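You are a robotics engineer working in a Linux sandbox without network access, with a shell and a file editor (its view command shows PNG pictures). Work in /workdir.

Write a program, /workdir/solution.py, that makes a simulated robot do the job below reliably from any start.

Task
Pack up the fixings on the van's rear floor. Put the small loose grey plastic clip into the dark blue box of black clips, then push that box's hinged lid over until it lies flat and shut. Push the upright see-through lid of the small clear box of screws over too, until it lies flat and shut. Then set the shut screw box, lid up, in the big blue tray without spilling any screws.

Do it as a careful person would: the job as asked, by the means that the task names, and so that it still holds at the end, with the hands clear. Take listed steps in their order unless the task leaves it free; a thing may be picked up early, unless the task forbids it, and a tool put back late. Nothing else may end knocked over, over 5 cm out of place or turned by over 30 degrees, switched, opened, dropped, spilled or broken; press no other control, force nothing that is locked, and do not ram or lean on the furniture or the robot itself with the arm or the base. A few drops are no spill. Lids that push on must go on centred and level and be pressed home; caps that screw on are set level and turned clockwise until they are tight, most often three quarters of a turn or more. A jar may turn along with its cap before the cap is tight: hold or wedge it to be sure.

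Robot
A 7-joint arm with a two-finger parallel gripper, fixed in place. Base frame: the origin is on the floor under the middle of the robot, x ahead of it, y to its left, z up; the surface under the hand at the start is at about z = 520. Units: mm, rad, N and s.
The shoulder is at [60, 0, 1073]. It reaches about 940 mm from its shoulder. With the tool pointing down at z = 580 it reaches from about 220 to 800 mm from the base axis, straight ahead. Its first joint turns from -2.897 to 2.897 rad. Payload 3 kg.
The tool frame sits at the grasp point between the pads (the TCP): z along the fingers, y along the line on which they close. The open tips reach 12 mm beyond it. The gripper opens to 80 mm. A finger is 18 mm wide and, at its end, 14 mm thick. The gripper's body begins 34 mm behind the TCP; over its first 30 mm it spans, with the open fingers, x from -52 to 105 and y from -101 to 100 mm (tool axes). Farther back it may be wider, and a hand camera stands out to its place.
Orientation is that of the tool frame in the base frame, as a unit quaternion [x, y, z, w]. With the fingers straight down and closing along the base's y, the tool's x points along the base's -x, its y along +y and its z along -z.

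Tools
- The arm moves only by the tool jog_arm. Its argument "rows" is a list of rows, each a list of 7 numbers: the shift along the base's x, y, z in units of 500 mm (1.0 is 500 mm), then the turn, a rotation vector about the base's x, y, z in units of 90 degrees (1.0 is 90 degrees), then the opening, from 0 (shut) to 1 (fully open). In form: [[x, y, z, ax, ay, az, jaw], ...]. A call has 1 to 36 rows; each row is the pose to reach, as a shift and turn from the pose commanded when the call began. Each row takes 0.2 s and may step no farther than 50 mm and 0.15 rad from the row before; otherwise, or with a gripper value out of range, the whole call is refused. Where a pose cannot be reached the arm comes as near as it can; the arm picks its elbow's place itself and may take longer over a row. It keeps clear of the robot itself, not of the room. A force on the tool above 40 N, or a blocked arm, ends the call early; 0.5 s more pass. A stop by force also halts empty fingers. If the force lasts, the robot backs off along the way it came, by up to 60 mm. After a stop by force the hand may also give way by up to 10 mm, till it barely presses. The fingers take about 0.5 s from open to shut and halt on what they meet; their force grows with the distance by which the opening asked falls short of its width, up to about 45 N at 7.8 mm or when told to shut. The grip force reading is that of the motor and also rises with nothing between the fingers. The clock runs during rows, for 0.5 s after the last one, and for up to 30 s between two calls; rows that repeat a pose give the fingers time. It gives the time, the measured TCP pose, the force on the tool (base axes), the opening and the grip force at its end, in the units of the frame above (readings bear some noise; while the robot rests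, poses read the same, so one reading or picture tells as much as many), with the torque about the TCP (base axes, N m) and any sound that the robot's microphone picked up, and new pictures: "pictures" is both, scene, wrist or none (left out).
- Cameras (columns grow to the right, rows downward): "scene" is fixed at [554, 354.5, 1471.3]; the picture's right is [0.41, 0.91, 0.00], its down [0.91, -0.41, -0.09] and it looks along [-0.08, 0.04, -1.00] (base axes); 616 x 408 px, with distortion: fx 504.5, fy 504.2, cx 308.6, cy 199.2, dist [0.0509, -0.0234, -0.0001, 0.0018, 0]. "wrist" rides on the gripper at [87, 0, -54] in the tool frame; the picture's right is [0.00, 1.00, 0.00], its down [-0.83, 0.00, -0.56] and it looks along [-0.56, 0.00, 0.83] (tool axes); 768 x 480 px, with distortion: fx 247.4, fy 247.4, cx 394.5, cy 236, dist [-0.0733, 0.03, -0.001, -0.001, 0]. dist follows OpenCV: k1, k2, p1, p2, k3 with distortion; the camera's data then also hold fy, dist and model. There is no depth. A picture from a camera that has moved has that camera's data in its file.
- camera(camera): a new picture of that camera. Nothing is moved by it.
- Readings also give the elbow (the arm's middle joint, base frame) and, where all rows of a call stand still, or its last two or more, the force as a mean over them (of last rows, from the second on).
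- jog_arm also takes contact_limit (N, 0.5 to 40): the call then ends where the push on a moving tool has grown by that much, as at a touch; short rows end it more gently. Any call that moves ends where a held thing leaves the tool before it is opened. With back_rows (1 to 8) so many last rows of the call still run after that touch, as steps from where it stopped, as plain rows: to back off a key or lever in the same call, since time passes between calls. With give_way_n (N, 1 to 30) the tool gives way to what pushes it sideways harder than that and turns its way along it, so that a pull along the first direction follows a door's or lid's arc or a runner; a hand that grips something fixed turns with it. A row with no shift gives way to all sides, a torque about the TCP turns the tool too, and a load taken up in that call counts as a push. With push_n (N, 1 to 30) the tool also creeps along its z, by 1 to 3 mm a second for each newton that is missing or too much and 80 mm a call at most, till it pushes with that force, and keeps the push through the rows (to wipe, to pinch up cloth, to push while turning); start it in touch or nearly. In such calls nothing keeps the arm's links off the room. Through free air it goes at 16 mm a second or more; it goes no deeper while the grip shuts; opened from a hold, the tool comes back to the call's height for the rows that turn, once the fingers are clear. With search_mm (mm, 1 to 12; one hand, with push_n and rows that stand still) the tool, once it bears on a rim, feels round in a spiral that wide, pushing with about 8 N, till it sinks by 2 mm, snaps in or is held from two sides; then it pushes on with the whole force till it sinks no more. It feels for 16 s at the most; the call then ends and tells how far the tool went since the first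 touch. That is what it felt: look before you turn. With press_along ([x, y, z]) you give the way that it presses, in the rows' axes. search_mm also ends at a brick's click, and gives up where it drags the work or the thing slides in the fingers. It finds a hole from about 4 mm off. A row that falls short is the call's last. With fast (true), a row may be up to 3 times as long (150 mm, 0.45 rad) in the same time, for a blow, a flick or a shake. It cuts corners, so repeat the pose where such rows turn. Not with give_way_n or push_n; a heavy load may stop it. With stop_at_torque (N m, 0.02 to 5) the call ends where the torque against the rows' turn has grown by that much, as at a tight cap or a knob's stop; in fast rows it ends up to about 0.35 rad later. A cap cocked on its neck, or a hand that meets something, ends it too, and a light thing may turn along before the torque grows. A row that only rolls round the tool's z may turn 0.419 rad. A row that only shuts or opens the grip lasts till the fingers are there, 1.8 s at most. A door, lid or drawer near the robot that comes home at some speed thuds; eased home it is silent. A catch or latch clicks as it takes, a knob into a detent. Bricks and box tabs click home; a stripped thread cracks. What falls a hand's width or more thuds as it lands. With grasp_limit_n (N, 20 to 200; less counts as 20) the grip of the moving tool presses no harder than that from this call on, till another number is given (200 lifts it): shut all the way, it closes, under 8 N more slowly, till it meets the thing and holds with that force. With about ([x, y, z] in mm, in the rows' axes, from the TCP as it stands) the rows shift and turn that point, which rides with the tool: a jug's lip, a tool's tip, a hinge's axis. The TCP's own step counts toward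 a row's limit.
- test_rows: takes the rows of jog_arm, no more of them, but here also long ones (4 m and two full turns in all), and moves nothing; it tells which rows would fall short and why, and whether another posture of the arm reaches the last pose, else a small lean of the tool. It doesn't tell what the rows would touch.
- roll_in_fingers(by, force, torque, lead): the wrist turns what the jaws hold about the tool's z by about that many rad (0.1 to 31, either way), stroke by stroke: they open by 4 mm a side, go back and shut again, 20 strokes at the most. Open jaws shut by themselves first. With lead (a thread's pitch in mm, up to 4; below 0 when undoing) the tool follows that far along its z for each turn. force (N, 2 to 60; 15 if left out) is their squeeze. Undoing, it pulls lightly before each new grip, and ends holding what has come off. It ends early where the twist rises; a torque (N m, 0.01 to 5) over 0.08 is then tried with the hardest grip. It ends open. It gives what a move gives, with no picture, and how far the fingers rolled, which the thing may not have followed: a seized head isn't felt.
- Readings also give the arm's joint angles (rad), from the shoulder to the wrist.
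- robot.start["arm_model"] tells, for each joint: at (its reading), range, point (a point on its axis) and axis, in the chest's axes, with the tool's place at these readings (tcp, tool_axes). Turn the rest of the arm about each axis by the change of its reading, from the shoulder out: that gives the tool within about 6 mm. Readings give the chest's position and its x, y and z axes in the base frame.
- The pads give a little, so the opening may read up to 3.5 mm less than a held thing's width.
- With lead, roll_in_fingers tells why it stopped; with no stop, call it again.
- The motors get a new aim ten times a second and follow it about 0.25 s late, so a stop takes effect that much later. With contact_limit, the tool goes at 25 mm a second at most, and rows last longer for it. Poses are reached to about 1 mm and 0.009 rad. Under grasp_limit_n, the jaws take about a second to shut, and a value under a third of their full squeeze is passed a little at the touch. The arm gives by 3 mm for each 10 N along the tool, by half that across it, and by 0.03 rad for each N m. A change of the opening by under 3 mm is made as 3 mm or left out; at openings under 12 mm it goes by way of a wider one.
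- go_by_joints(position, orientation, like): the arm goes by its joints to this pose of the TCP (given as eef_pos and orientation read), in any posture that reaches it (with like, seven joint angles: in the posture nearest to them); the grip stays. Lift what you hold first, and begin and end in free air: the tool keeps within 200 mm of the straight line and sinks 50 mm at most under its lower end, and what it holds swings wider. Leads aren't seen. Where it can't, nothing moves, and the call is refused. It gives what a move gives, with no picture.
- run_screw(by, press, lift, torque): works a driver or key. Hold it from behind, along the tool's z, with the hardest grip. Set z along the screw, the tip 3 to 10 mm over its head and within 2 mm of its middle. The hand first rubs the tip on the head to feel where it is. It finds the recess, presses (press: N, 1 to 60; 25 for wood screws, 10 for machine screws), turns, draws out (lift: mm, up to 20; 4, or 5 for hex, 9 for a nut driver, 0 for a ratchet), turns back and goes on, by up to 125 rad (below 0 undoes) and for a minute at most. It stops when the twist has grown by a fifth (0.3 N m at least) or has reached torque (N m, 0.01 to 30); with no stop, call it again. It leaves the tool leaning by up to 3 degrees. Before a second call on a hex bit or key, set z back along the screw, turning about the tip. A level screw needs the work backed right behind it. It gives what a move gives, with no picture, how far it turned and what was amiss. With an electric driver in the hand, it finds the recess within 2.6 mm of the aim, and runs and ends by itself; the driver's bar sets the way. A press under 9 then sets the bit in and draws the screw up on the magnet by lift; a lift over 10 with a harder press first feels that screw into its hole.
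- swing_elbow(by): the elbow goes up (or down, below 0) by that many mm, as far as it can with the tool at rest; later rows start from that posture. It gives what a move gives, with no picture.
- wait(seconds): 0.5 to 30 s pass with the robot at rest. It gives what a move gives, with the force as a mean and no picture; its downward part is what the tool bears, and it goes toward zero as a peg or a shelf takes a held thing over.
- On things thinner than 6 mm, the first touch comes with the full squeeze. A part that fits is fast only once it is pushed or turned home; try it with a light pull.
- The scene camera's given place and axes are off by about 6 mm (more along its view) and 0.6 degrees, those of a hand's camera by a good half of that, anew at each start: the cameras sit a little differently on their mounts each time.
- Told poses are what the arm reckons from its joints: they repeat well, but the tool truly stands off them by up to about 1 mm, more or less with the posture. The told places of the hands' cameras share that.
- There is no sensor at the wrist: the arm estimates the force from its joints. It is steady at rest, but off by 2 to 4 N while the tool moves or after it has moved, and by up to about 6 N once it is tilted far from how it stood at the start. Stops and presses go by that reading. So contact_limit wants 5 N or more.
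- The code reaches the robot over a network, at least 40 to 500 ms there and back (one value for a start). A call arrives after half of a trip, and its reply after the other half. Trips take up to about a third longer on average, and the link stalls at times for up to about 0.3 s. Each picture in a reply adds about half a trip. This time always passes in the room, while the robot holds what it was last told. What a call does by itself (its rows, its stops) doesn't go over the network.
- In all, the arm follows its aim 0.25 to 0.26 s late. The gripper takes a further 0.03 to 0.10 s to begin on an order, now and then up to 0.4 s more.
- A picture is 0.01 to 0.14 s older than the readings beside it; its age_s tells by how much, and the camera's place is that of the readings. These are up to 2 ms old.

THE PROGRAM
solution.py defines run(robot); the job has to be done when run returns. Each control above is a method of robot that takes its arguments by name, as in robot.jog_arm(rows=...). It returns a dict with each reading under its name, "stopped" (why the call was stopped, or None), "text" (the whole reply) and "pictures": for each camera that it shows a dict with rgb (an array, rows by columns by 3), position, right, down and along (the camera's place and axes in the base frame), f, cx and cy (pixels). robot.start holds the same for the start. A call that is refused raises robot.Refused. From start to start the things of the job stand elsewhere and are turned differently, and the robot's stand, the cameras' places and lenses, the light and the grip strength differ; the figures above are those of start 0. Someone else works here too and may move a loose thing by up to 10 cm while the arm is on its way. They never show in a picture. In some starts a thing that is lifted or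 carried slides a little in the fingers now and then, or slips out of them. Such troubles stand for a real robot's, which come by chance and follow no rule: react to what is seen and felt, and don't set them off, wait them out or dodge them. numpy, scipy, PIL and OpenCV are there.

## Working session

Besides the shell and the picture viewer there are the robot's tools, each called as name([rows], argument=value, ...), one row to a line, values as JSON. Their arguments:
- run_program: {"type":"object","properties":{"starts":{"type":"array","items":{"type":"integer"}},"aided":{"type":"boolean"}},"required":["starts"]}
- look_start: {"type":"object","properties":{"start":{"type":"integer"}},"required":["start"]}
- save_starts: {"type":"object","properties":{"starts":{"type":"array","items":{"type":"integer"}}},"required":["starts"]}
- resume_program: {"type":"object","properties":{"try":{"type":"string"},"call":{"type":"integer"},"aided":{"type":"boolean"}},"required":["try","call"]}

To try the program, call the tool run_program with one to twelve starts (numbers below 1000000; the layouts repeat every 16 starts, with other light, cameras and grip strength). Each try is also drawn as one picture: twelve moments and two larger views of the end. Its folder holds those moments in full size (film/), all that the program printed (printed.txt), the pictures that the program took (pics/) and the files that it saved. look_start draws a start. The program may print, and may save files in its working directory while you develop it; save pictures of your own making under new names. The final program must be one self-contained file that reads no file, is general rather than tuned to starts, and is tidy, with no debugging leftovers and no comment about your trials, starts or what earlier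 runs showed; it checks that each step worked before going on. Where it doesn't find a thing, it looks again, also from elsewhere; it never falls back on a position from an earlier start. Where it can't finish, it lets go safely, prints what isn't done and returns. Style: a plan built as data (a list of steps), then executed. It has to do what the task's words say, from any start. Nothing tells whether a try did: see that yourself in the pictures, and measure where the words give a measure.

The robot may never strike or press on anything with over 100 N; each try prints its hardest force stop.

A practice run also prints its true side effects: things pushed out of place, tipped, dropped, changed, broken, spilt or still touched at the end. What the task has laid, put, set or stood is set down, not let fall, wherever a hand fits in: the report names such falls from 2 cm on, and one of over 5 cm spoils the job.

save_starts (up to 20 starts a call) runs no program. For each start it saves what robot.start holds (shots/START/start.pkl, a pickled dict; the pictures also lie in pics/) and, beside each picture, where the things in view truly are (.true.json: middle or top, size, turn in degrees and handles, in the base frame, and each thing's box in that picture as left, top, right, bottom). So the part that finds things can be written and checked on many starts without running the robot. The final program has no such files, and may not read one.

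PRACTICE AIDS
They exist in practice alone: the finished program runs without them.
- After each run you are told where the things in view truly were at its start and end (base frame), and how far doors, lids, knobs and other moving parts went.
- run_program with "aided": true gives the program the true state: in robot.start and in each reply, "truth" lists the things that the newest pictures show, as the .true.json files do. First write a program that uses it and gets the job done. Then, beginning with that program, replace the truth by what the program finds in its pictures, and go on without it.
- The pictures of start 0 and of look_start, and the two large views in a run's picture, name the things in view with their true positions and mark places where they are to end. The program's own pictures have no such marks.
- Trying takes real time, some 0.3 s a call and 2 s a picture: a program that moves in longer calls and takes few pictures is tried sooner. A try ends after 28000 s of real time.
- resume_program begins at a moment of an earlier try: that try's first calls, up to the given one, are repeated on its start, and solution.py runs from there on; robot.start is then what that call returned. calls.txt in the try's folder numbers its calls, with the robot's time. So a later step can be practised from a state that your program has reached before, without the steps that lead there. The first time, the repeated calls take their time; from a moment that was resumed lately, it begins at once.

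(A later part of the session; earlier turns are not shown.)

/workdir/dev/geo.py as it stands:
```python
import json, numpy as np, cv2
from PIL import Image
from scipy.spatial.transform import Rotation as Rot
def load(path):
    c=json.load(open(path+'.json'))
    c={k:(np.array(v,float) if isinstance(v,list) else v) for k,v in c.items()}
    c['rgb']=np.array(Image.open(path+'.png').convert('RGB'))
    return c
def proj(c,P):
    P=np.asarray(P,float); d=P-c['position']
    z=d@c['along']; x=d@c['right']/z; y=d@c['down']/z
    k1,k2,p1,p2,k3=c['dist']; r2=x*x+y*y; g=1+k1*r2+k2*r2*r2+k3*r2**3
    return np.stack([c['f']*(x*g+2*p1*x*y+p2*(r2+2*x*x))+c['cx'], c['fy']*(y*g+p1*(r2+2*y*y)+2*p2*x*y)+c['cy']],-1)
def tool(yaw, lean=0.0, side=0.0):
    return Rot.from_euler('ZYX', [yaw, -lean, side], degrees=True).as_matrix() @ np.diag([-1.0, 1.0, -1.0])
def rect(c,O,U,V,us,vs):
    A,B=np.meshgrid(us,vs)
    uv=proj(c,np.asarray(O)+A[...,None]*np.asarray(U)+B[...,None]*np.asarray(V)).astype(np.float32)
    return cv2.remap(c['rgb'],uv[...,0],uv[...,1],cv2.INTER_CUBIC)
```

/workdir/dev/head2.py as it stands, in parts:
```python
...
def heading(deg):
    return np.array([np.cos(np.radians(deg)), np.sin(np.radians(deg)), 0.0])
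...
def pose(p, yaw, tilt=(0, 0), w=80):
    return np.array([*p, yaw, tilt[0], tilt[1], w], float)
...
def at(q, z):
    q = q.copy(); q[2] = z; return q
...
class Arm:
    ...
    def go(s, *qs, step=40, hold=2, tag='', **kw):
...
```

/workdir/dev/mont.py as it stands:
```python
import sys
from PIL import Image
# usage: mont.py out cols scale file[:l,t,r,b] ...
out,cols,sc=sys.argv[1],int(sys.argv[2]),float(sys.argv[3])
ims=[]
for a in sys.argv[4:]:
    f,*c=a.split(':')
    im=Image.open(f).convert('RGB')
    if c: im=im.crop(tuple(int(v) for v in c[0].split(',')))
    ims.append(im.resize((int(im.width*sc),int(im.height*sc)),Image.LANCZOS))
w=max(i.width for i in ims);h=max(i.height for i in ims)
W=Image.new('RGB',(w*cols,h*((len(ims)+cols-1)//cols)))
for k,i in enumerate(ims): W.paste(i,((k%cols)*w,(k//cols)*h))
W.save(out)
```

```bash
cd /workdir; cat dev/head2.py > solution.py; cat >> solution.py <<'E'
def run(robot):
    import json, io, contextlib
    a = Arm(robot); T = {}; log = []
    def upd(L, tag):
        for t in L['truth']:
            n = t['name']
            if n in ('screw', 'trim clip'): continue
            if n == 'bonded parts tray': t = dict(t, centre=t.get('top', t.get('centre'))[:2] + [535])
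            if n in T and np.linalg.norm(np.subtract(T[n]['centre'], t['centre'])) > 2.5:
                print('MOVED', tag, L['clock'], n, T[n]['centre'], T[n].get('yaw'), '->', t['centre'], t.get('yaw'), t.get('now'))
            T[n] = t
        log.append(dict(tag=tag, pos=L['eef_pos'], quat=L['orientation'], cam=[float(v) for v in L['pictures']['wrist']['position']], truth=dict(T)))
    def view(tag, p, z, yaw, pics='wrist', tilt=(0, 0)):
        q = pose([p[0], p[1], z], yaw, tilt); h = max(z, a.q[2], 705)
        with contextlib.redirect_stdout(io.StringIO()):
            L = a.go(at(a.q, h), at(q, h), q, pictures=pics)
        upd(L, tag)
    upd(robot.start, 'start')
    C = lambda n: np.array(T[n]['centre'], float)
    t = C('bonded parts tray'); rad = np.degrees(np.arctan2(t[1], t[0] - 60)); ty = T['bonded parts tray']['yaw'] + 90
    view('trayA', t + heading(ty) * 0, 790, ty)
    view('trayB', t, 790, ty + 150)
    view('trayC', t, 740, ty + 75)
    m = (C('clip box') + C('screw box')) / 2
    view('survey', m - heading(ty) * 20, 780, ty, 'both')
    view('cbox', C('clip box') - heading(ty) * 10, 705, T['clip box']['yaw'] + 90)
    view('sbox', C('screw box') - heading(T['screw box']['yaw'] + 90) * 20, 680, T['screw box']['yaw'] + 90)
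    view('clipA', C('curtain clip') + heading(ty) * 10, 705, ty)
    view('clipB', C('curtain clip'), 640, ty - 90)
    view('clipC', C('curtain clip'), 590, ty - 90)
    view('end', m - heading(ty) * 20, 780, ty, 'both')
    json.dump(log, open('log.json', 'w'))
E
```

```text
(no output)
```

run_program(starts=[16,17,18,19,20,21,22,23,24,25], aided=true)

```text
start 16: the program ran to its end; ended at 35 s after 10 calls; force stops 0; side effects: none; picture: runs/009_start16/film.png
truly, at the start (base frame, mm): curtain clip middle [617.0, 476.0, 523.0], turned -45.0 degrees; clip box middle [665.0, 354.0, 543.0], turned -45.0 degrees; clip box lid middle [710.0, 399.0, 612.0], turned to 110.0 degrees (shut 0.0, open 110.0); screw box lid middle [538.0, 624.0, 585.0], turned to 90.0 degrees (shut 0.0, open 150.0); screw box middle [545.0, 590.0, 535.0], turned 12.0 degrees; bonded parts tray top [403.0, 460.0, 523.0], turned -45.0 degrees; bonded parts tray middle [403.0, 460.0, 535.0], turned -45.0 degrees; trim clip middle [627.0, 355.0, 534.0], turned -45.0 degrees; trim clip middle [646.0, 335.0, 534.0], turned -45.0 degrees; trim clip middle [646.0, 372.0, 534.0], turned -45.0 degrees; trim clip middle [667.0, 316.0, 534.0], turned -45.0 degrees; trim clip middle [663.0, 356.0, 534.0], turned -45.0 degrees; insulating tape middle [679.0, 170.0, 529.0], turned -45.0 degrees; trim clip middle [662.0, 391.0, 534.0], turned -45.0 degrees; trim clip middle [684.0, 336.0, 534.0], turned -45.0 degrees; trim clip middle [684.0, 369.0, 534.0], turned -45.0 degrees
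truly, at the end (base frame, mm): curtain clip middle [617.0, 476.0, 523.0], turned -45.0 degrees; clip box middle [665.0, 354.0, 543.0], turned -45.0 degrees; clip box lid middle [710.0, 399.0, 612.0], turned to 110.0 degrees (shut 0.0, open 110.0); screw box lid middle [538.0, 624.0, 585.0], turned to 90.0 degrees (shut 0.0, open 150.0); screw box middle [545.0, 590.0, 535.0], turned 12.0 degrees; bonded parts tray top [403.0, 460.0, 523.0], turned -45.0 degrees; screw middle [561.0, 574.0, 545.0], turned -165.0 degrees; screw middle [585.0, 579.0, 545.0], turned 10.0 degrees; screw middle [537.0, 569.0, 545.0], turned -163.0 degrees; trim clip middle [662.0, 391.0, 534.0], turned -45.0 degrees; screw middle [513.0, 564.0, 545.0], turned -164.0 degrees; screw middle [558.0, 587.0, 545.0], turned -172.0 degrees; trim clip middle [646.0, 372.0, 534.0], turned -45.0 degrees; screw middle [582.0, 592.0, 545.0], turned -167.0 degrees; screw middle [535.0, 582.0, 545.0], turned 7.0 degrees; screw middle [564.0, 580.0, 539.0], turned 108.0 degrees
truly, parts that move: clip box lid turns from 0 (shut) to 110 (open) degrees: 110 at the start, 110 to 110 on the way, 110 at the end; screw box lid turns from 0 (shut) to 150 (open) degrees: 90 at the start, 90 to 90 on the way, 90 at the end

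start 17: the program ran to its end; ended at 35 s after 10 calls; force stops 0; side effects: none; picture: runs/009_start17/film.png
truly, at the start (base frame, mm): curtain clip middle [773.0, 0.0, 523.0], turned -90.0 degrees; clip box middle [720.0, -120.0, 543.0], turned -90.0 degrees; clip box lid middle [784.0, -120.0, 612.0], turned to 110.0 degrees (shut 0.0, open 110.0); screw box lid middle [822.0, 161.0, 585.0], turned to 90.0 degrees (shut 0.0, open 150.0); screw box middle [803.0, 132.0, 535.0], turned -33.0 degrees; bonded parts tray top [610.0, 140.0, 523.0], turned -90.0 degrees
truly, at the end (base frame, mm): curtain clip middle [815.0, 35.0, 523.0], turned -88.0 degrees; clip box middle [720.0, -120.0, 543.0], turned -90.0 degrees; clip box lid middle [784.0, -120.0, 612.0], turned to 110.0 degrees (shut 0.0, open 110.0); screw box lid middle [822.0, 161.0, 585.0], turned to 90.0 degrees (shut 0.0, open 150.0); screw box middle [803.0, 132.0, 535.0], turned -33.0 degrees; bonded parts tray top [610.0, 140.0, 523.0], turned -90.0 degrees; screw middle [803.0, 109.0, 545.0], turned 150.0 degrees; screw middle [823.0, 96.0, 545.0], turned -35.0 degrees; screw middle [782.0, 122.0, 545.0], turned 152.0 degrees; trim clip middle [745.0, -91.0, 534.0], turned -90.0 degrees; screw middle [762.0, 135.0, 545.0], turned 151.0 degrees; screw middle [810.0, 120.0, 545.0], turned 143.0 degrees; trim clip middle [720.0, -94.0, 534.0], turned -90.0 degrees; screw middle [830.0, 106.0, 545.0], turned 148.0 degrees; screw middle [789.0, 133.0, 545.0], turned -38.0 degrees; trim clip middle [694.0, -92.0, 534.0], turned -90.0 degrees
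truly, parts that move: clip box lid turns from 0 (shut) to 110 (open) degrees: 110 at the start, 110 to 110 on the way, 110 at the end; screw box lid turns from 0 (shut) to 150 (open) degrees: 90 at the start, 90 to 90 on the way, 90 at the end
MOVED clipC 30.7 curtain clip [773.0, 0.0, 523.0] -90.0 -> [815.0, 35.0, 523.0] -88.0 None

start 18: the program ran to its end; ended at 41 s after 10 calls; force stops 0; side effects: none; picture: runs/009_start18/film.png
truly, at the start (base frame, mm): curtain clip middle [653.0, 441.0, 523.0], turned -45.0 degrees; clip box middle [700.0, 318.0, 543.0], turned -45.0 degrees; clip box lid middle [745.0, 363.0, 612.0], turned to 110.0 degrees (shut 0.0, open 110.0); screw box lid middle [573.0, 589.0, 585.0], turned to 90.0 degrees (shut 0.0, open 150.0); screw box middle [581.0, 555.0, 535.0], turned 12.0 degrees; bonded parts tray top [438.0, 424.0, 523.0], turned -45.0 degrees; insulating tape middle [714.0, 134.0, 529.0], turned -45.0 degrees; trim clip middle [662.0, 319.0, 534.0], turned -45.0 degrees; trim clip middle [681.0, 299.0, 534.0], turned -45.0 degrees; trim clip middle [702.0, 281.0, 534.0], turned -45.0 degrees; trim clip middle [681.0, 337.0, 534.0], turned -45.0 degrees; trim clip middle [698.0, 320.0, 534.0], turned -45.0 degrees; trim clip middle [719.0, 300.0, 534.0], turned -45.0 degrees; bonded parts tray middle [438.0, 424.0, 535.0], turned -45.0 degrees
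truly, at the end (base frame, mm): curtain clip middle [653.0, 441.0, 523.0], turned -45.0 degrees; clip box middle [700.0, 318.0, 543.0], turned -45.0 degrees; clip box lid middle [745.0, 363.0, 612.0], turned to 110.0 degrees (shut 0.0, open 110.0); screw box lid middle [573.0, 589.0, 585.0], turned to 90.0 degrees (shut 0.0, open 150.0); screw box middle [581.0, 555.0, 535.0], turned 12.0 degrees; bonded parts tray top [438.0, 424.0, 523.0], turned -45.0 degrees; screw middle [597.0, 539.0, 545.0], turned -165.0 degrees; screw middle [620.0, 544.0, 545.0], turned 10.0 degrees; screw middle [573.0, 533.0, 545.0], turned -163.0 degrees; trim clip middle [697.0, 356.0, 534.0], turned -45.0 degrees; screw middle [549.0, 528.0, 545.0], turned -164.0 degrees; trim clip middle [681.0, 337.0, 534.0], turned -45.0 degrees; screw middle [594.0, 551.0, 545.0], turned -172.0 degrees; screw middle [618.0, 556.0, 545.0], turned -167.0 degrees; screw middle [570.0, 546.0, 545.0], turned 7.0 degrees; trim clip middle [662.0, 319.0, 534.0], turned -45.0 degrees
truly, parts that move: clip box lid turns from 0 (shut) to 110 (open) degrees: 110 at the start, 110 to 110 on the way, 110 at the end; screw box lid turns from 0 (shut) to 150 (open) degrees: 90 at the start, 90 to 90 on the way, 90 at the end

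start 19: the program ran to its end; ended at 36 s after 10 calls; force stops 0; side effects: none; picture: runs/009_start19/film.png
truly, at the start (base frame, mm): curtain clip middle [617.0, 476.0, 523.0], turned -45.0 degrees; clip box middle [665.0, 354.0, 543.0], turned -45.0 degrees; clip box lid middle [710.0, 399.0, 612.0], turned to 110.0 degrees (shut 0.0, open 110.0); screw box lid middle [538.0, 624.0, 585.0], turned to 90.0 degrees (shut 0.0, open 150.0); screw box middle [545.0, 590.0, 535.0], turned 12.0 degrees; bonded parts tray top [403.0, 460.0, 523.0], turned -45.0 degrees; bonded parts tray middle [403.0, 460.0, 535.0], turned -45.0 degrees; trim clip middle [627.0, 355.0, 534.0], turned -45.0 degrees; screw middle [513.0, 564.0, 545.0], turned -164.0 degrees; trim clip middle [646.0, 335.0, 534.0], turned -45.0 degrees; trim clip middle [646.0, 372.0, 534.0], turned -45.0 degrees; screw middle [511.0, 576.0, 545.0], turned -174.0 degrees; screw middle [537.0, 569.0, 545.0], turned -163.0 degrees; trim clip middle [663.0, 356.0, 534.0], turned -45.0 degrees; trim clip middle [662.0, 391.0, 534.0], turned -45.0 degrees; screw middle [508.0, 589.0, 545.0], turned -174.0 degrees
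truly, at the end (base frame, mm): curtain clip middle [617.0, 476.0, 523.0], turned -45.0 degrees; clip box middle [665.0, 354.0, 543.0], turned -45.0 degrees; clip box lid middle [710.0, 399.0, 612.0], turned to 110.0 degrees (shut 0.0, open 110.0); screw box lid middle [538.0, 624.0, 585.0], turned to 90.0 degrees (shut 0.0, open 150.0); screw box middle [545.0, 590.0, 535.0], turned 12.0 degrees; bonded parts tray top [403.0, 460.0, 523.0], turned -45.0 degrees; screw middle [561.0, 574.0, 545.0], turned -165.0 degrees; screw middle [585.0, 579.0, 545.0], turned 10.0 degrees; screw middle [537.0, 569.0, 545.0], turned -163.0 degrees; trim clip middle [662.0, 391.0, 534.0], turned -45.0 degrees; screw middle [513.0, 564.0, 545.0], turned -164.0 degrees; screw middle [558.0, 587.0, 545.0], turned -172.0 degrees; screw middle [582.0, 592.0, 545.0], turned -167.0 degrees; trim clip middle [646.0, 372.0, 534.0], turned -45.0 degrees; screw middle [535.0, 582.0, 545.0], turned 7.0 degrees; trim clip middle [627.0, 355.0, 534.0], turned -45.0 degrees
truly, parts that move: clip box lid turns from 0 (shut) to 110 (open) degrees: 110 at the start, 110 to 110 on the way, 110 at the end; screw box lid turns from 0 (shut) to 150 (open) degrees: 90 at the start, 90 to 90 on the way, 90 at the end

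start 20: the program ran to its end; ended at 38 s after 10 calls; force stops 0; side effects: none; picture: runs/009_start20/film.png
truly, at the start (base frame, mm): curtain clip middle [688.0, 406.0, 523.0], turned -45.0 degrees; clip box middle [735.0, 283.0, 543.0], turned -45.0 degrees; clip box lid middle [780.0, 328.0, 612.0], turned to 110.0 degrees (shut 0.0, open 110.0); screw box lid middle [608.0, 554.0, 585.0], turned to 90.0 degrees (shut 0.0, open 150.0); screw box middle [616.0, 520.0, 535.0], turned 12.0 degrees; bonded parts tray top [474.0, 389.0, 523.0], turned -45.0 degrees; bonded parts tray middle [474.0, 389.0, 535.0], turned -45.0 degrees; screw middle [584.0, 493.0, 545.0], turned -164.0 degrees; screw middle [581.0, 506.0, 545.0], turned -174.0 degrees; screw middle [578.0, 519.0, 545.0], turned -174.0 degrees; screw middle [576.0, 532.0, 545.0], turned 8.0 degrees; screw middle [608.0, 498.0, 545.0], turned -163.0 degrees; screw middle [605.0, 511.0, 545.0], turned 7.0 degrees; screw middle [602.0, 524.0, 545.0], turned 12.0 degrees; screw middle [613.0, 505.0, 539.0], turned 104.0 degrees; screw middle [600.0, 537.0, 545.0], turned 17.0 degrees
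truly, at the end (base frame, mm): curtain clip middle [688.0, 406.0, 523.0], turned -45.0 degrees; clip box middle [735.0, 283.0, 543.0], turned -45.0 degrees; clip box lid middle [780.0, 328.0, 612.0], turned to 110.0 degrees (shut 0.0, open 110.0); screw box lid middle [608.0, 554.0, 585.0], turned to 90.0 degrees (shut 0.0, open 150.0); screw box middle [616.0, 520.0, 535.0], turned 12.0 degrees; bonded parts tray top [474.0, 389.0, 523.0], turned -45.0 degrees; screw middle [632.0, 503.0, 545.0], turned -165.0 degrees; screw middle [656.0, 509.0, 545.0], turned 10.0 degrees; screw middle [608.0, 498.0, 545.0], turned -163.0 degrees; trim clip middle [732.0, 321.0, 534.0], turned -45.0 degrees; trim clip middle [716.0, 301.0, 534.0], turned -45.0 degrees; screw middle [584.0, 493.0, 545.0], turned -164.0 degrees; screw middle [629.0, 516.0, 545.0], turned -172.0 degrees; screw middle [653.0, 521.0, 545.0], turned -167.0 degrees; screw middle [605.0, 511.0, 545.0], turned 7.0 degrees; trim clip middle [697.0, 284.0, 534.0], turned -45.0 degrees
truly, parts that move: clip box lid turns from 0 (shut) to 110 (open) degrees: 110 at the start, 110 to 110 on the way, 110 at the end; screw box lid turns from 0 (shut) to 150 (open) degrees: 90 at the start, 90 to 90 on the way, 90 at the end

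start 21: the program ran to its end; ended at 36 s after 10 calls; force stops 0; side effects: none; picture: runs/009_start21/film.png
truly, at the start (base frame, mm): curtain clip middle [617.0, 476.0, 523.0], turned -45.0 degrees; clip box middle [665.0, 354.0, 543.0], turned -45.0 degrees; clip box lid middle [710.0, 399.0, 612.0], turned to 110.0 degrees (shut 0.0, open 110.0); screw box lid middle [538.0, 624.0, 585.0], turned to 90.0 degrees (shut 0.0, open 150.0); screw box middle [545.0, 590.0, 535.0], turned 12.0 degrees; bonded parts tray top [403.0, 460.0, 523.0], turned -45.0 degrees; insulating tape middle [679.0, 170.0, 529.0], turned -45.0 degrees; trim clip middle [667.0, 316.0, 534.0], turned -45.0 degrees; trim clip middle [646.0, 335.0, 534.0], turned -45.0 degrees; trim clip middle [627.0, 355.0, 534.0], turned -45.0 degrees; trim clip middle [684.0, 336.0, 534.0], turned -45.0 degrees; trim clip middle [663.0, 356.0, 534.0], turned -45.0 degrees; trim clip middle [646.0, 372.0, 534.0], turned -45.0 degrees; trim clip middle [701.0, 352.0, 534.0], turned -45.0 degrees; trim clip middle [684.0, 369.0, 534.0], turned -45.0 degrees; trim clip middle [662.0, 391.0, 534.0], turned -45.0 degrees
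truly, at the end (base frame, mm): curtain clip middle [617.0, 476.0, 523.0], turned -45.0 degrees; clip box middle [665.0, 354.0, 543.0], turned -45.0 degrees; clip box lid middle [710.0, 399.0, 612.0], turned to 110.0 degrees (shut 0.0, open 110.0); screw box lid middle [538.0, 624.0, 585.0], turned to 90.0 degrees (shut 0.0, open 150.0); screw box middle [545.0, 590.0, 535.0], turned 12.0 degrees; bonded parts tray top [403.0, 460.0, 523.0], turned -45.0 degrees; screw middle [561.0, 574.0, 545.0], turned -165.0 degrees; screw middle [585.0, 579.0, 545.0], turned 10.0 degrees; screw middle [537.0, 569.0, 545.0], turned -163.0 degrees; trim clip middle [662.0, 391.0, 534.0], turned -45.0 degrees; screw middle [513.0, 564.0, 545.0], turned -164.0 degrees; screw middle [558.0, 587.0, 545.0], turned -172.0 degrees; trim clip middle [646.0, 372.0, 534.0], turned -45.0 degrees; screw middle [582.0, 592.0, 545.0], turned -167.0 degrees; screw middle [535.0, 582.0, 545.0], turned 7.0 degrees; screw middle [564.0, 580.0, 539.0], turned 108.0 degrees
truly, parts that move: clip box lid turns from 0 (shut) to 110 (open) degrees: 110 at the start, 110 to 110 on the way, 110 at the end; screw box lid turns from 0 (shut) to 150 (open) degrees: 90 at the start, 90 to 90 on the way, 90 at the end

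start 22: the program ran to its end; ended at 39 s after 10 calls; force stops 0; side effects: none; picture: runs/009_start22/film.png
truly, at the start (base frame, mm): curtain clip middle [653.0, 441.0, 523.0], turned -45.0 degrees; clip box middle [700.0, 318.0, 543.0], turned -45.0 degrees; clip box lid middle [745.0, 363.0, 612.0], turned to 110.0 degrees (shut 0.0, open 110.0); screw box lid middle [573.0, 589.0, 585.0], turned to 90.0 degrees (shut 0.0, open 150.0); screw box middle [580.0, 555.0, 535.0], turned 12.0 degrees; bonded parts tray top [438.0, 424.0, 523.0], turned -45.0 degrees; bonded parts tray middle [438.0, 424.0, 535.0], turned -45.0 degrees; screw middle [549.0, 529.0, 545.0], turned -164.0 degrees; screw middle [546.0, 541.0, 545.0], turned -174.0 degrees; screw middle [543.0, 554.0, 545.0], turned -174.0 degrees; screw middle [596.0, 539.0, 545.0], turned -165.0 degrees; screw middle [620.0, 544.0, 545.0], turned 10.0 degrees; screw middle [617.0, 557.0, 545.0], turned -167.0 degrees; screw middle [615.0, 569.0, 545.0], turned 14.0 degrees; screw middle [612.0, 582.0, 545.0], turned -168.0 degrees
truly, at the end (base frame, mm): curtain clip middle [653.0, 441.0, 523.0], turned -45.0 degrees; clip box middle [700.0, 318.0, 543.0], turned -45.0 degrees; clip box lid middle [745.0, 363.0, 612.0], turned to 110.0 degrees (shut 0.0, open 110.0); screw box lid middle [573.0, 589.0, 585.0], turned to 90.0 degrees (shut 0.0, open 150.0); screw box middle [580.0, 555.0, 535.0], turned 12.0 degrees; bonded parts tray top [438.0, 424.0, 523.0], turned -45.0 degrees; screw middle [596.0, 539.0, 545.0], turned -165.0 degrees; screw middle [620.0, 544.0, 545.0], turned 10.0 degrees; screw middle [572.0, 534.0, 545.0], turned -163.0 degrees; trim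 clip middle [697.0, 356.0, 534.0], turned -45.0 degrees; screw middle [549.0, 529.0, 545.0], turned -164.0 degrees; trim clip middle [681.0, 337.0, 534.0], turned -45.0 degrees; screw middle [594.0, 552.0, 545.0], turned -172.0 degrees; screw middle [617.0, 557.0, 545.0], turned -167.0 degrees; screw middle [570.0, 546.0, 545.0], turned 7.0 degrees; trim clip middle [662.0, 319.0, 534.0], turned -45.0 degrees
truly, parts that move: clip box lid turns from 0 (shut) to 110 (open) degrees: 110 at the start, 110 to 110 on the way, 110 at the end; screw box lid turns from 0 (shut) to 150 (open) degrees: 90 at the start, 90 to 90 on the way, 90 at the end

start 23: the program ran to its end; ended at 37 s after 10 calls; force stops 0; side effects: none; picture: runs/009_start23/film.png
truly, at the start (base frame, mm): curtain clip middle [617.0, 476.0, 523.0], turned -45.0 degrees; clip box middle [665.0, 354.0, 543.0], turned -45.0 degrees; clip box lid middle [710.0, 399.0, 612.0], turned to 110.0 degrees (shut 0.0, open 110.0); screw box lid middle [538.0, 624.0, 585.0], turned to 90.0 degrees (shut 0.0, open 150.0); screw box middle [545.0, 590.0, 535.0], turned 12.0 degrees; bonded parts tray top [403.0, 460.0, 523.0], turned -45.0 degrees
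truly, at the end (base frame, mm): curtain clip middle [694.0, 455.0, 523.0], turned -50.0 degrees; clip box middle [665.0, 354.0, 543.0], turned -45.0 degrees; clip box lid middle [710.0, 399.0, 612.0], turned to 110.0 degrees (shut 0.0, open 110.0); screw box lid middle [538.0, 624.0, 585.0], turned to 90.0 degrees (shut 0.0, open 150.0); screw box middle [545.0, 590.0, 535.0], turned 12.0 degrees; bonded parts tray top [403.0, 460.0, 523.0], turned -45.0 degrees; screw middle [561.0, 574.0, 545.0], turned -165.0 degrees; screw middle [585.0, 579.0, 545.0], turned 10.0 degrees; screw middle [537.0, 569.0, 545.0], turned -163.0 degrees; trim clip middle [662.0, 391.0, 534.0], turned -45.0 degrees; screw middle [513.0, 564.0, 545.0], turned -164.0 degrees; trim clip middle [646.0, 372.0, 534.0], turned -45.0 degrees; screw middle [558.0, 587.0, 545.0], turned -172.0 degrees; screw middle [582.0, 592.0, 545.0], turned -167.0 degrees; screw middle [535.0, 582.0, 545.0], turned 7.0 degrees; trim clip middle [627.0, 355.0, 534.0], turned -45.0 degrees
truly, parts that move: clip box lid turns from 0 (shut) to 110 (open) degrees: 110 at the start, 110 to 110 on the way, 110 at the end; screw box lid turns from 0 (shut) to 150 (open) degrees: 90 at the start, 90 to 90 on the way, 90 at the end
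MOVED clipC 31.9 curtain clip [617.0, 476.0, 523.0] -45.0 -> [675.0, 460.0, 523.0] -50.0 None
MOVED end 36.7 curtain clip [675.0, 460.0, 523.0] -50.0 -> [694.0, 455.0, 523.0] -50.0 None

start 24: the program ran to its end; ended at 35 s after 10 calls; force stops 0; side effects: none; picture: runs/009_start24/film.png
truly, at the start (base frame, mm): curtain clip middle [617.0, 476.0, 523.0], turned -45.0 degrees; clip box middle [665.0, 354.0, 543.0], turned -45.0 degrees; clip box lid middle [709.0, 399.0, 612.0], turned to 110.0 degrees (shut 0.0, open 110.0); screw box lid middle [538.0, 625.0, 585.0], turned to 90.0 degrees (shut 0.0, open 150.0); screw box middle [545.0, 591.0, 535.0], turned 12.0 degrees; bonded parts tray top [403.0, 460.0, 523.0], turned -45.0 degrees; bonded parts tray middle [403.0, 460.0, 535.0], turned -45.0 degrees
truly, at the end (base frame, mm): curtain clip middle [617.0, 476.0, 523.0], turned -45.0 degrees; clip box middle [665.0, 354.0, 543.0], turned -45.0 degrees; clip box lid middle [709.0, 399.0, 612.0], turned to 110.0 degrees (shut 0.0, open 110.0); screw box lid middle [538.0, 625.0, 585.0], turned to 90.0 degrees (shut 0.0, open 150.0); screw box middle [545.0, 591.0, 535.0], turned 12.0 degrees; bonded parts tray top [403.0, 460.0, 523.0], turned -45.0 degrees; screw middle [561.0, 574.0, 545.0], turned -165.0 degrees; screw middle [585.0, 579.0, 545.0], turned 10.0 degrees; screw middle [537.0, 569.0, 545.0], turned -163.0 degrees; trim clip middle [662.0, 391.0, 534.0], turned -45.0 degrees; screw middle [513.0, 564.0, 545.0], turned -164.0 degrees; screw middle [558.0, 587.0, 545.0], turned -172.0 degrees; screw middle [582.0, 592.0, 545.0], turned -167.0 degrees; trim clip middle [646.0, 372.0, 534.0], turned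 -45.0 degrees; screw middle [534.0, 582.0, 545.0], turned 7.0 degrees; trim clip middle [626.0, 355.0, 534.0], turned -45.0 degrees
truly, parts that move: clip box lid turns from 0 (shut) to 110 (open) degrees: 110 at the start, 110 to 110 on the way, 110 at the end; screw box lid turns from 0 (shut) to 150 (open) degrees: 90 at the start, 90 to 90 on the way, 90 at the end

start 25: the program ran to its end; ended at 35 s after 10 calls; force stops 0; side effects: none; picture: runs/009_start25/film.png
truly, at the start (base frame, mm): curtain clip middle [617.0, 476.0, 523.0], turned -45.0 degrees; clip box middle [665.0, 354.0, 543.0], turned -45.0 degrees; clip box lid middle [710.0, 399.0, 612.0], turned to 110.0 degrees (shut 0.0, open 110.0); screw box lid middle [538.0, 624.0, 585.0], turned to 90.0 degrees (shut 0.0, open 150.0); screw box middle [545.0, 590.0, 535.0], turned 12.0 degrees; bonded parts tray top [403.0, 460.0, 523.0], turned -45.0 degrees; trim clip middle [627.0, 355.0, 534.0], turned -45.0 degrees; bonded parts tray middle [403.0, 460.0, 535.0], turned -45.0 degrees; trim clip middle [646.0, 335.0, 534.0], turned -45.0 degrees; trim clip middle [667.0, 316.0, 534.0], turned -45.0 degrees; insulating tape middle [679.0, 170.0, 529.0], turned -45.0 degrees; trim clip middle [646.0, 372.0, 534.0], turned -45.0 degrees; trim clip middle [663.0, 356.0, 534.0], turned -45.0 degrees; trim clip middle [684.0, 336.0, 534.0], turned -45.0 degrees; trim clip middle [662.0, 391.0, 534.0], turned -45.0 degrees; trim clip middle [684.0, 369.0, 534.0], turned -45.0 degrees
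truly, at the end (base frame, mm): curtain clip middle [617.0, 476.0, 523.0], turned -45.0 degrees; clip box middle [665.0, 354.0, 543.0], turned -45.0 degrees; clip box lid middle [710.0, 399.0, 612.0], turned to 110.0 degrees (shut 0.0, open 110.0); screw box lid middle [538.0, 624.0, 585.0], turned to 90.0 degrees (shut 0.0, open 150.0); screw box middle [545.0, 590.0, 535.0], turned 12.0 degrees; bonded parts tray top [403.0, 460.0, 523.0], turned -45.0 degrees; screw middle [561.0, 574.0, 545.0], turned -165.0 degrees; screw middle [585.0, 579.0, 545.0], turned 10.0 degrees; screw middle [537.0, 569.0, 545.0], turned -163.0 degrees; trim clip middle [662.0, 391.0, 534.0], turned -45.0 degrees; trim clip middle [646.0, 372.0, 534.0], turned -45.0 degrees; screw middle [513.0, 564.0, 545.0], turned -164.0 degrees; screw middle [558.0, 587.0, 545.0], turned -172.0 degrees; screw middle [582.0, 592.0, 545.0], turned -167.0 degrees; screw middle [564.0, 580.0, 539.0], turned 108.0 degrees; screw middle [535.0, 582.0, 545.0], turned 7.0 degrees
truly, parts that move: clip box lid turns from 0 (shut) to 110 (open) degrees: 110 at the start, 110 to 110 on the way, 110 at the end; screw box lid turns from 0 (shut) to 150 (open) degrees: 90 at the start, 90 to 90 on the way, 90 at the end
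```

```bash
cd /workdir; ls runs/009_start23 runs/009_start23/pics | tr '\n' ' '; python3 dev/mont.py /tmp/a.png 3 0.66 runs/009_start17/pics/00{1,2,3}_wrist.png runs/009_start{18,19,20,21,22,24}/pics/004_wrist.png runs/009_start23/pics/0{06,09,10}_wrist.png
```

```text
runs/009_start23: calls.txt film film.png log.json pics printed.txt solution.py  runs/009_start23/pics: 000_scene.json 000_scene.png 000_wrist.json 000_wrist.png 001_wrist.json 001_wrist.png 002_wrist.json 002_wrist.png 004_wrist.json 004_wrist.png 005_scene.json 005_scene.png 005_wrist.json 005_wrist.png 006_wrist.json 006_wrist.png 007_wrist.json 007_wrist.png 009_wrist.json 009_wrist.png 010_wrist.json 010_wrist.png 012_wrist.json 012_wrist.png 013_scene.json 013_scene.png 013_wrist.json 013_wrist.png Traceback (most recent call last):
  File "/workdir/dev/mont.py", line 8, in <module>
    im=Image.open(f).convert('RGB')
       ~~~~~~~~~~^^^
    fp = builtins.open(filename, "rb")
FileNotFoundError: [Errno 2] No such file or directory: 'runs/009_start17/pics/003_wrist.png'
```

View /tmp/a.png

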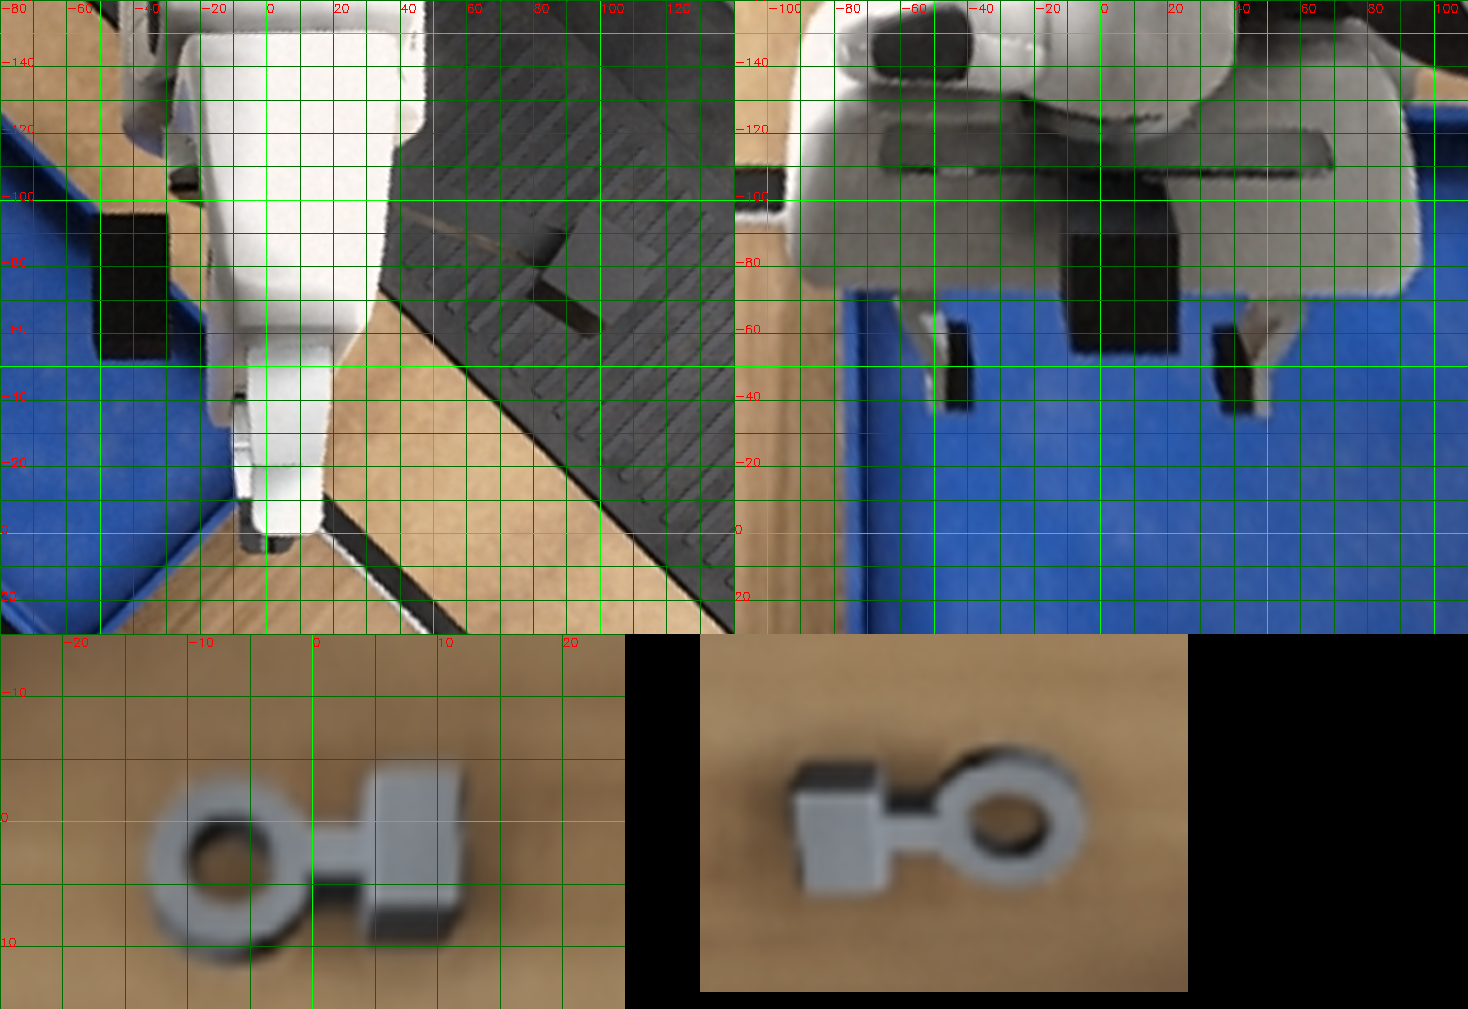

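```bash
cd /workdir/dev; cat > data.py <<'E'
import glob, json
from geo import *
def dataset(s, run='009'):
    d=f'/workdir/runs/{run}_start{s}'
    log=json.load(open(d+'/log.json')); fs=sorted(glob.glob(d+'/pics/*_wrist.png'))
    out={}
    for l,f in zip(log,fs):
        l['wrist']=load(f[:-4]); l['file']=f
        try: l['scene']=load(f[:-9]+'scene')
        except FileNotFoundError: pass
        out[l['tag']]=l
    return out
def mont(ims,cols,sc,out='/tmp/a.png'):
    ims=[cv2.resize(np.asarray(i),None,fx=sc,fy=sc,interpolation=cv2.INTER_AREA if sc<1 else cv2.INTER_CUBIC) for i in ims]
    ims=[np.dstack([i]*3) if i.ndim==2 else i for i in ims]
    h=max(i.shape[0] for i in ims); w=max(i.shape[1] for i in ims)
    W=np.zeros((h*((len(ims)+cols-1)//cols),w*cols,3),np.uint8)
    for k,i in enumerate(ims): W[k//cols*h:k//cols*h+i.shape[0],k%cols*w:k%cols*w+i.shape[1]]=i
    Image.fromarray(W).save(out)
E
rm /tmp/a.png; python3 -c "
from data import *
D={s:dataset(s) for s in range(16,26)}
mont([D[17][t]['wrist']['rgb'] for t in ('trayA','trayB','trayC')]+[D[s]['survey']['wrist']['rgb'] for s in (18,19,20,21,22,24)]+[D[23][t]['wrist']['rgb'] for t in ('sbox','clipC','end')],3,.66)"
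```

```text
(no output)
```

View /tmp/a.png

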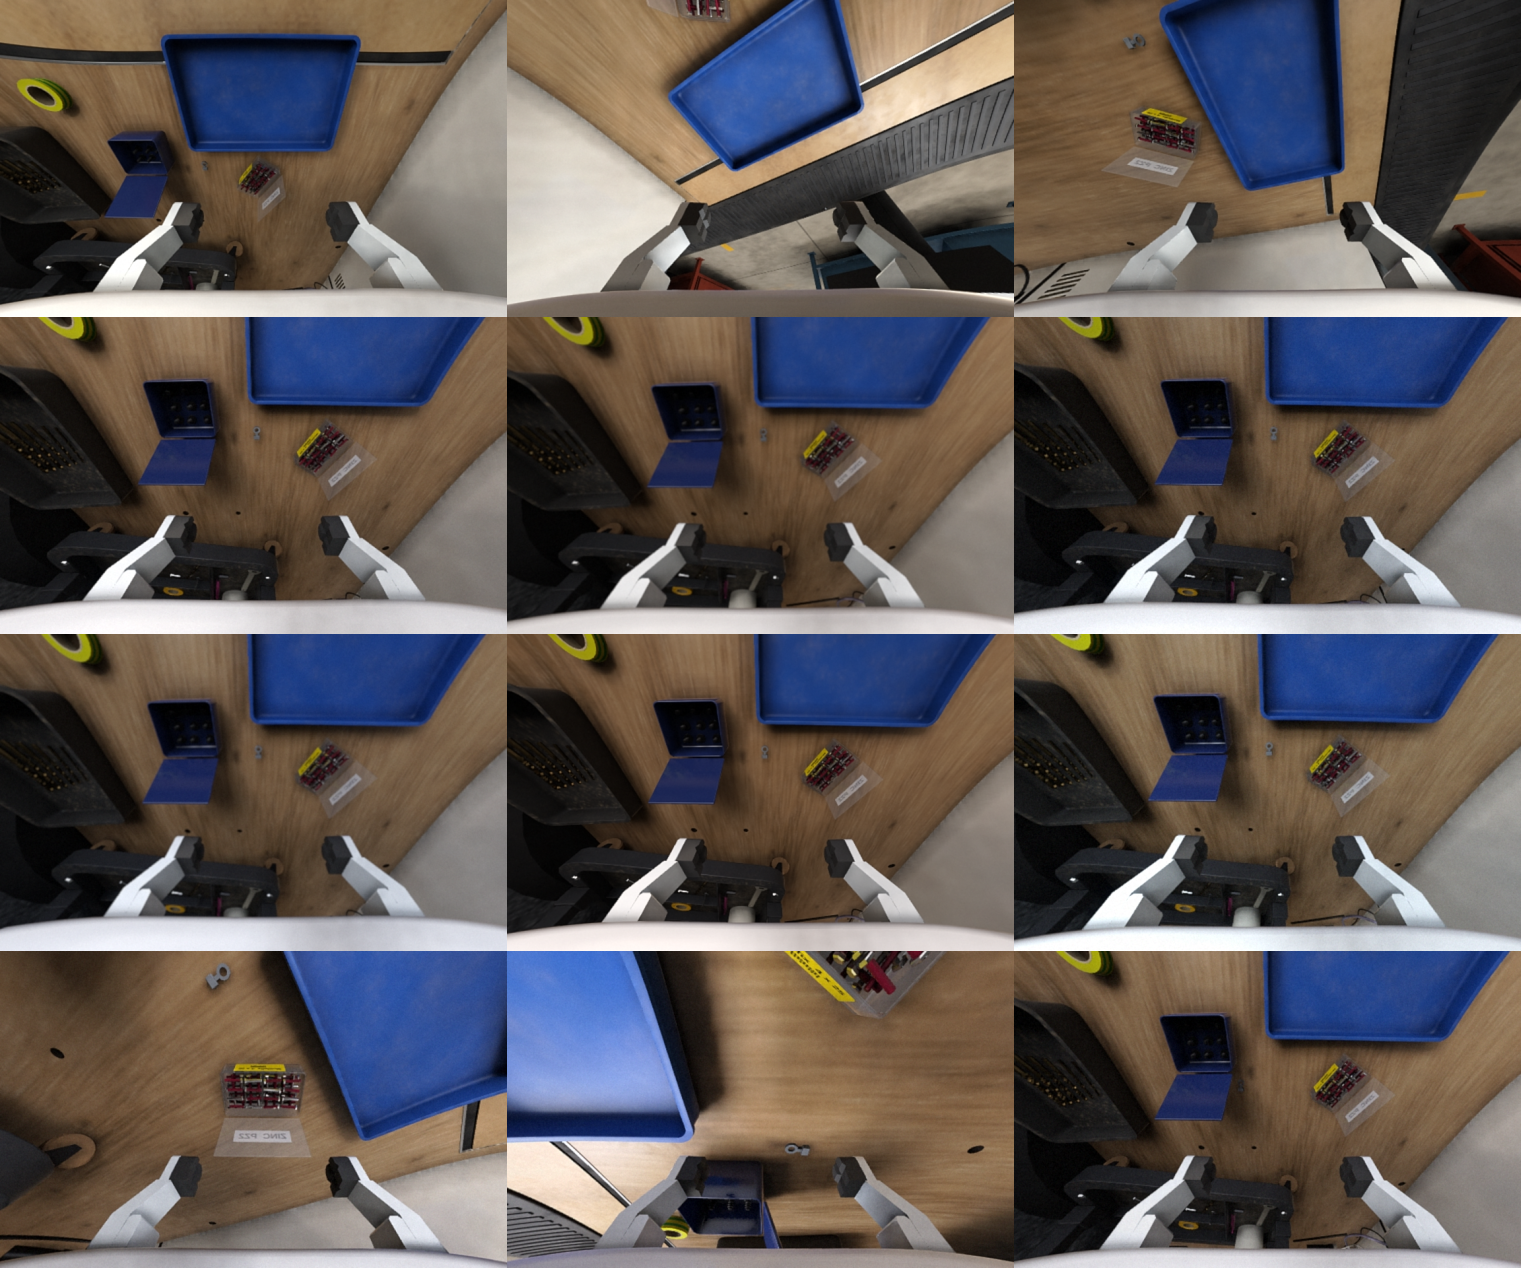

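```bash
cd /workdir/dev; python3 - <<'E'
from data import *
D={s:dataset(s) for s in range(16,26)}
def H(d): return np.array([np.cos(np.radians(d)),np.sin(np.radians(d)),0])
Z=np.array([0,0,1.])
ims=[]
for s in (16,18):
    l=D[s]['sbox']; t=l['truth']['screw box']; c=np.array(t['centre']); e=H(t['yaw']); b=H(t['yaw']+90); c[2]=520
    us=np.arange(-62,62,.25)
    def g(im,us,vs):
        im=np.clip(im*1.5,0,255).astype(np.uint8)
        for u in range(-60,61,10):
            x=int((u-us[0])/.25); cv2.line(im,(x,0),(x,8),(0,255,0),1); cv2.putText(im,str(u),(x-8,20),0,.35,(0,255,0))
        for v in range(int(vs[0]/10)*10,int(vs[-1]),10):
            y=int((v-vs[0])/.25); cv2.line(im,(0,y),(8,y),(0,255,0),1); cv2.putText(im,str(v),(10,y+4),0,.35,(0,255,0))
        return im
    vs=np.arange(-10,80,.25); ims.append(g(rect(l['wrist'],c-33*b,e,Z,us,vs),us,vs))
    ims.append(g(rect(l['wrist'],c+34.3*b+31*Z,e,Z,us,vs),us,vs))
    vs=np.arange(-45,45,.25); ims.append(g(rect(l['wrist'],c+27*Z,e,b,us,vs),us,vs))
c=load('../runs/006_start4/pics/040_wrist'); e=H(12); b=H(102); o=np.array([615,519,520.])
ims.append(g(rect(c,o+34*Z,e,b,us,vs),us,vs))
c=load('../runs/006_start4/pics/050_wrist'); o=np.array([475,389,524.])
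ims.append(g(rect(c,o+34*Z,e,b,us,vs),us,vs))
c=load('../runs/007_start4/pics/'+sorted(glob.glob('../runs/007_start4/pics/*_wrist.png'))[-1][-13:-4]); ims.append(cv2.resize(c['rgb'],(496,310)))
mont(ims,3,1)
E
```

```text
(no output)
```

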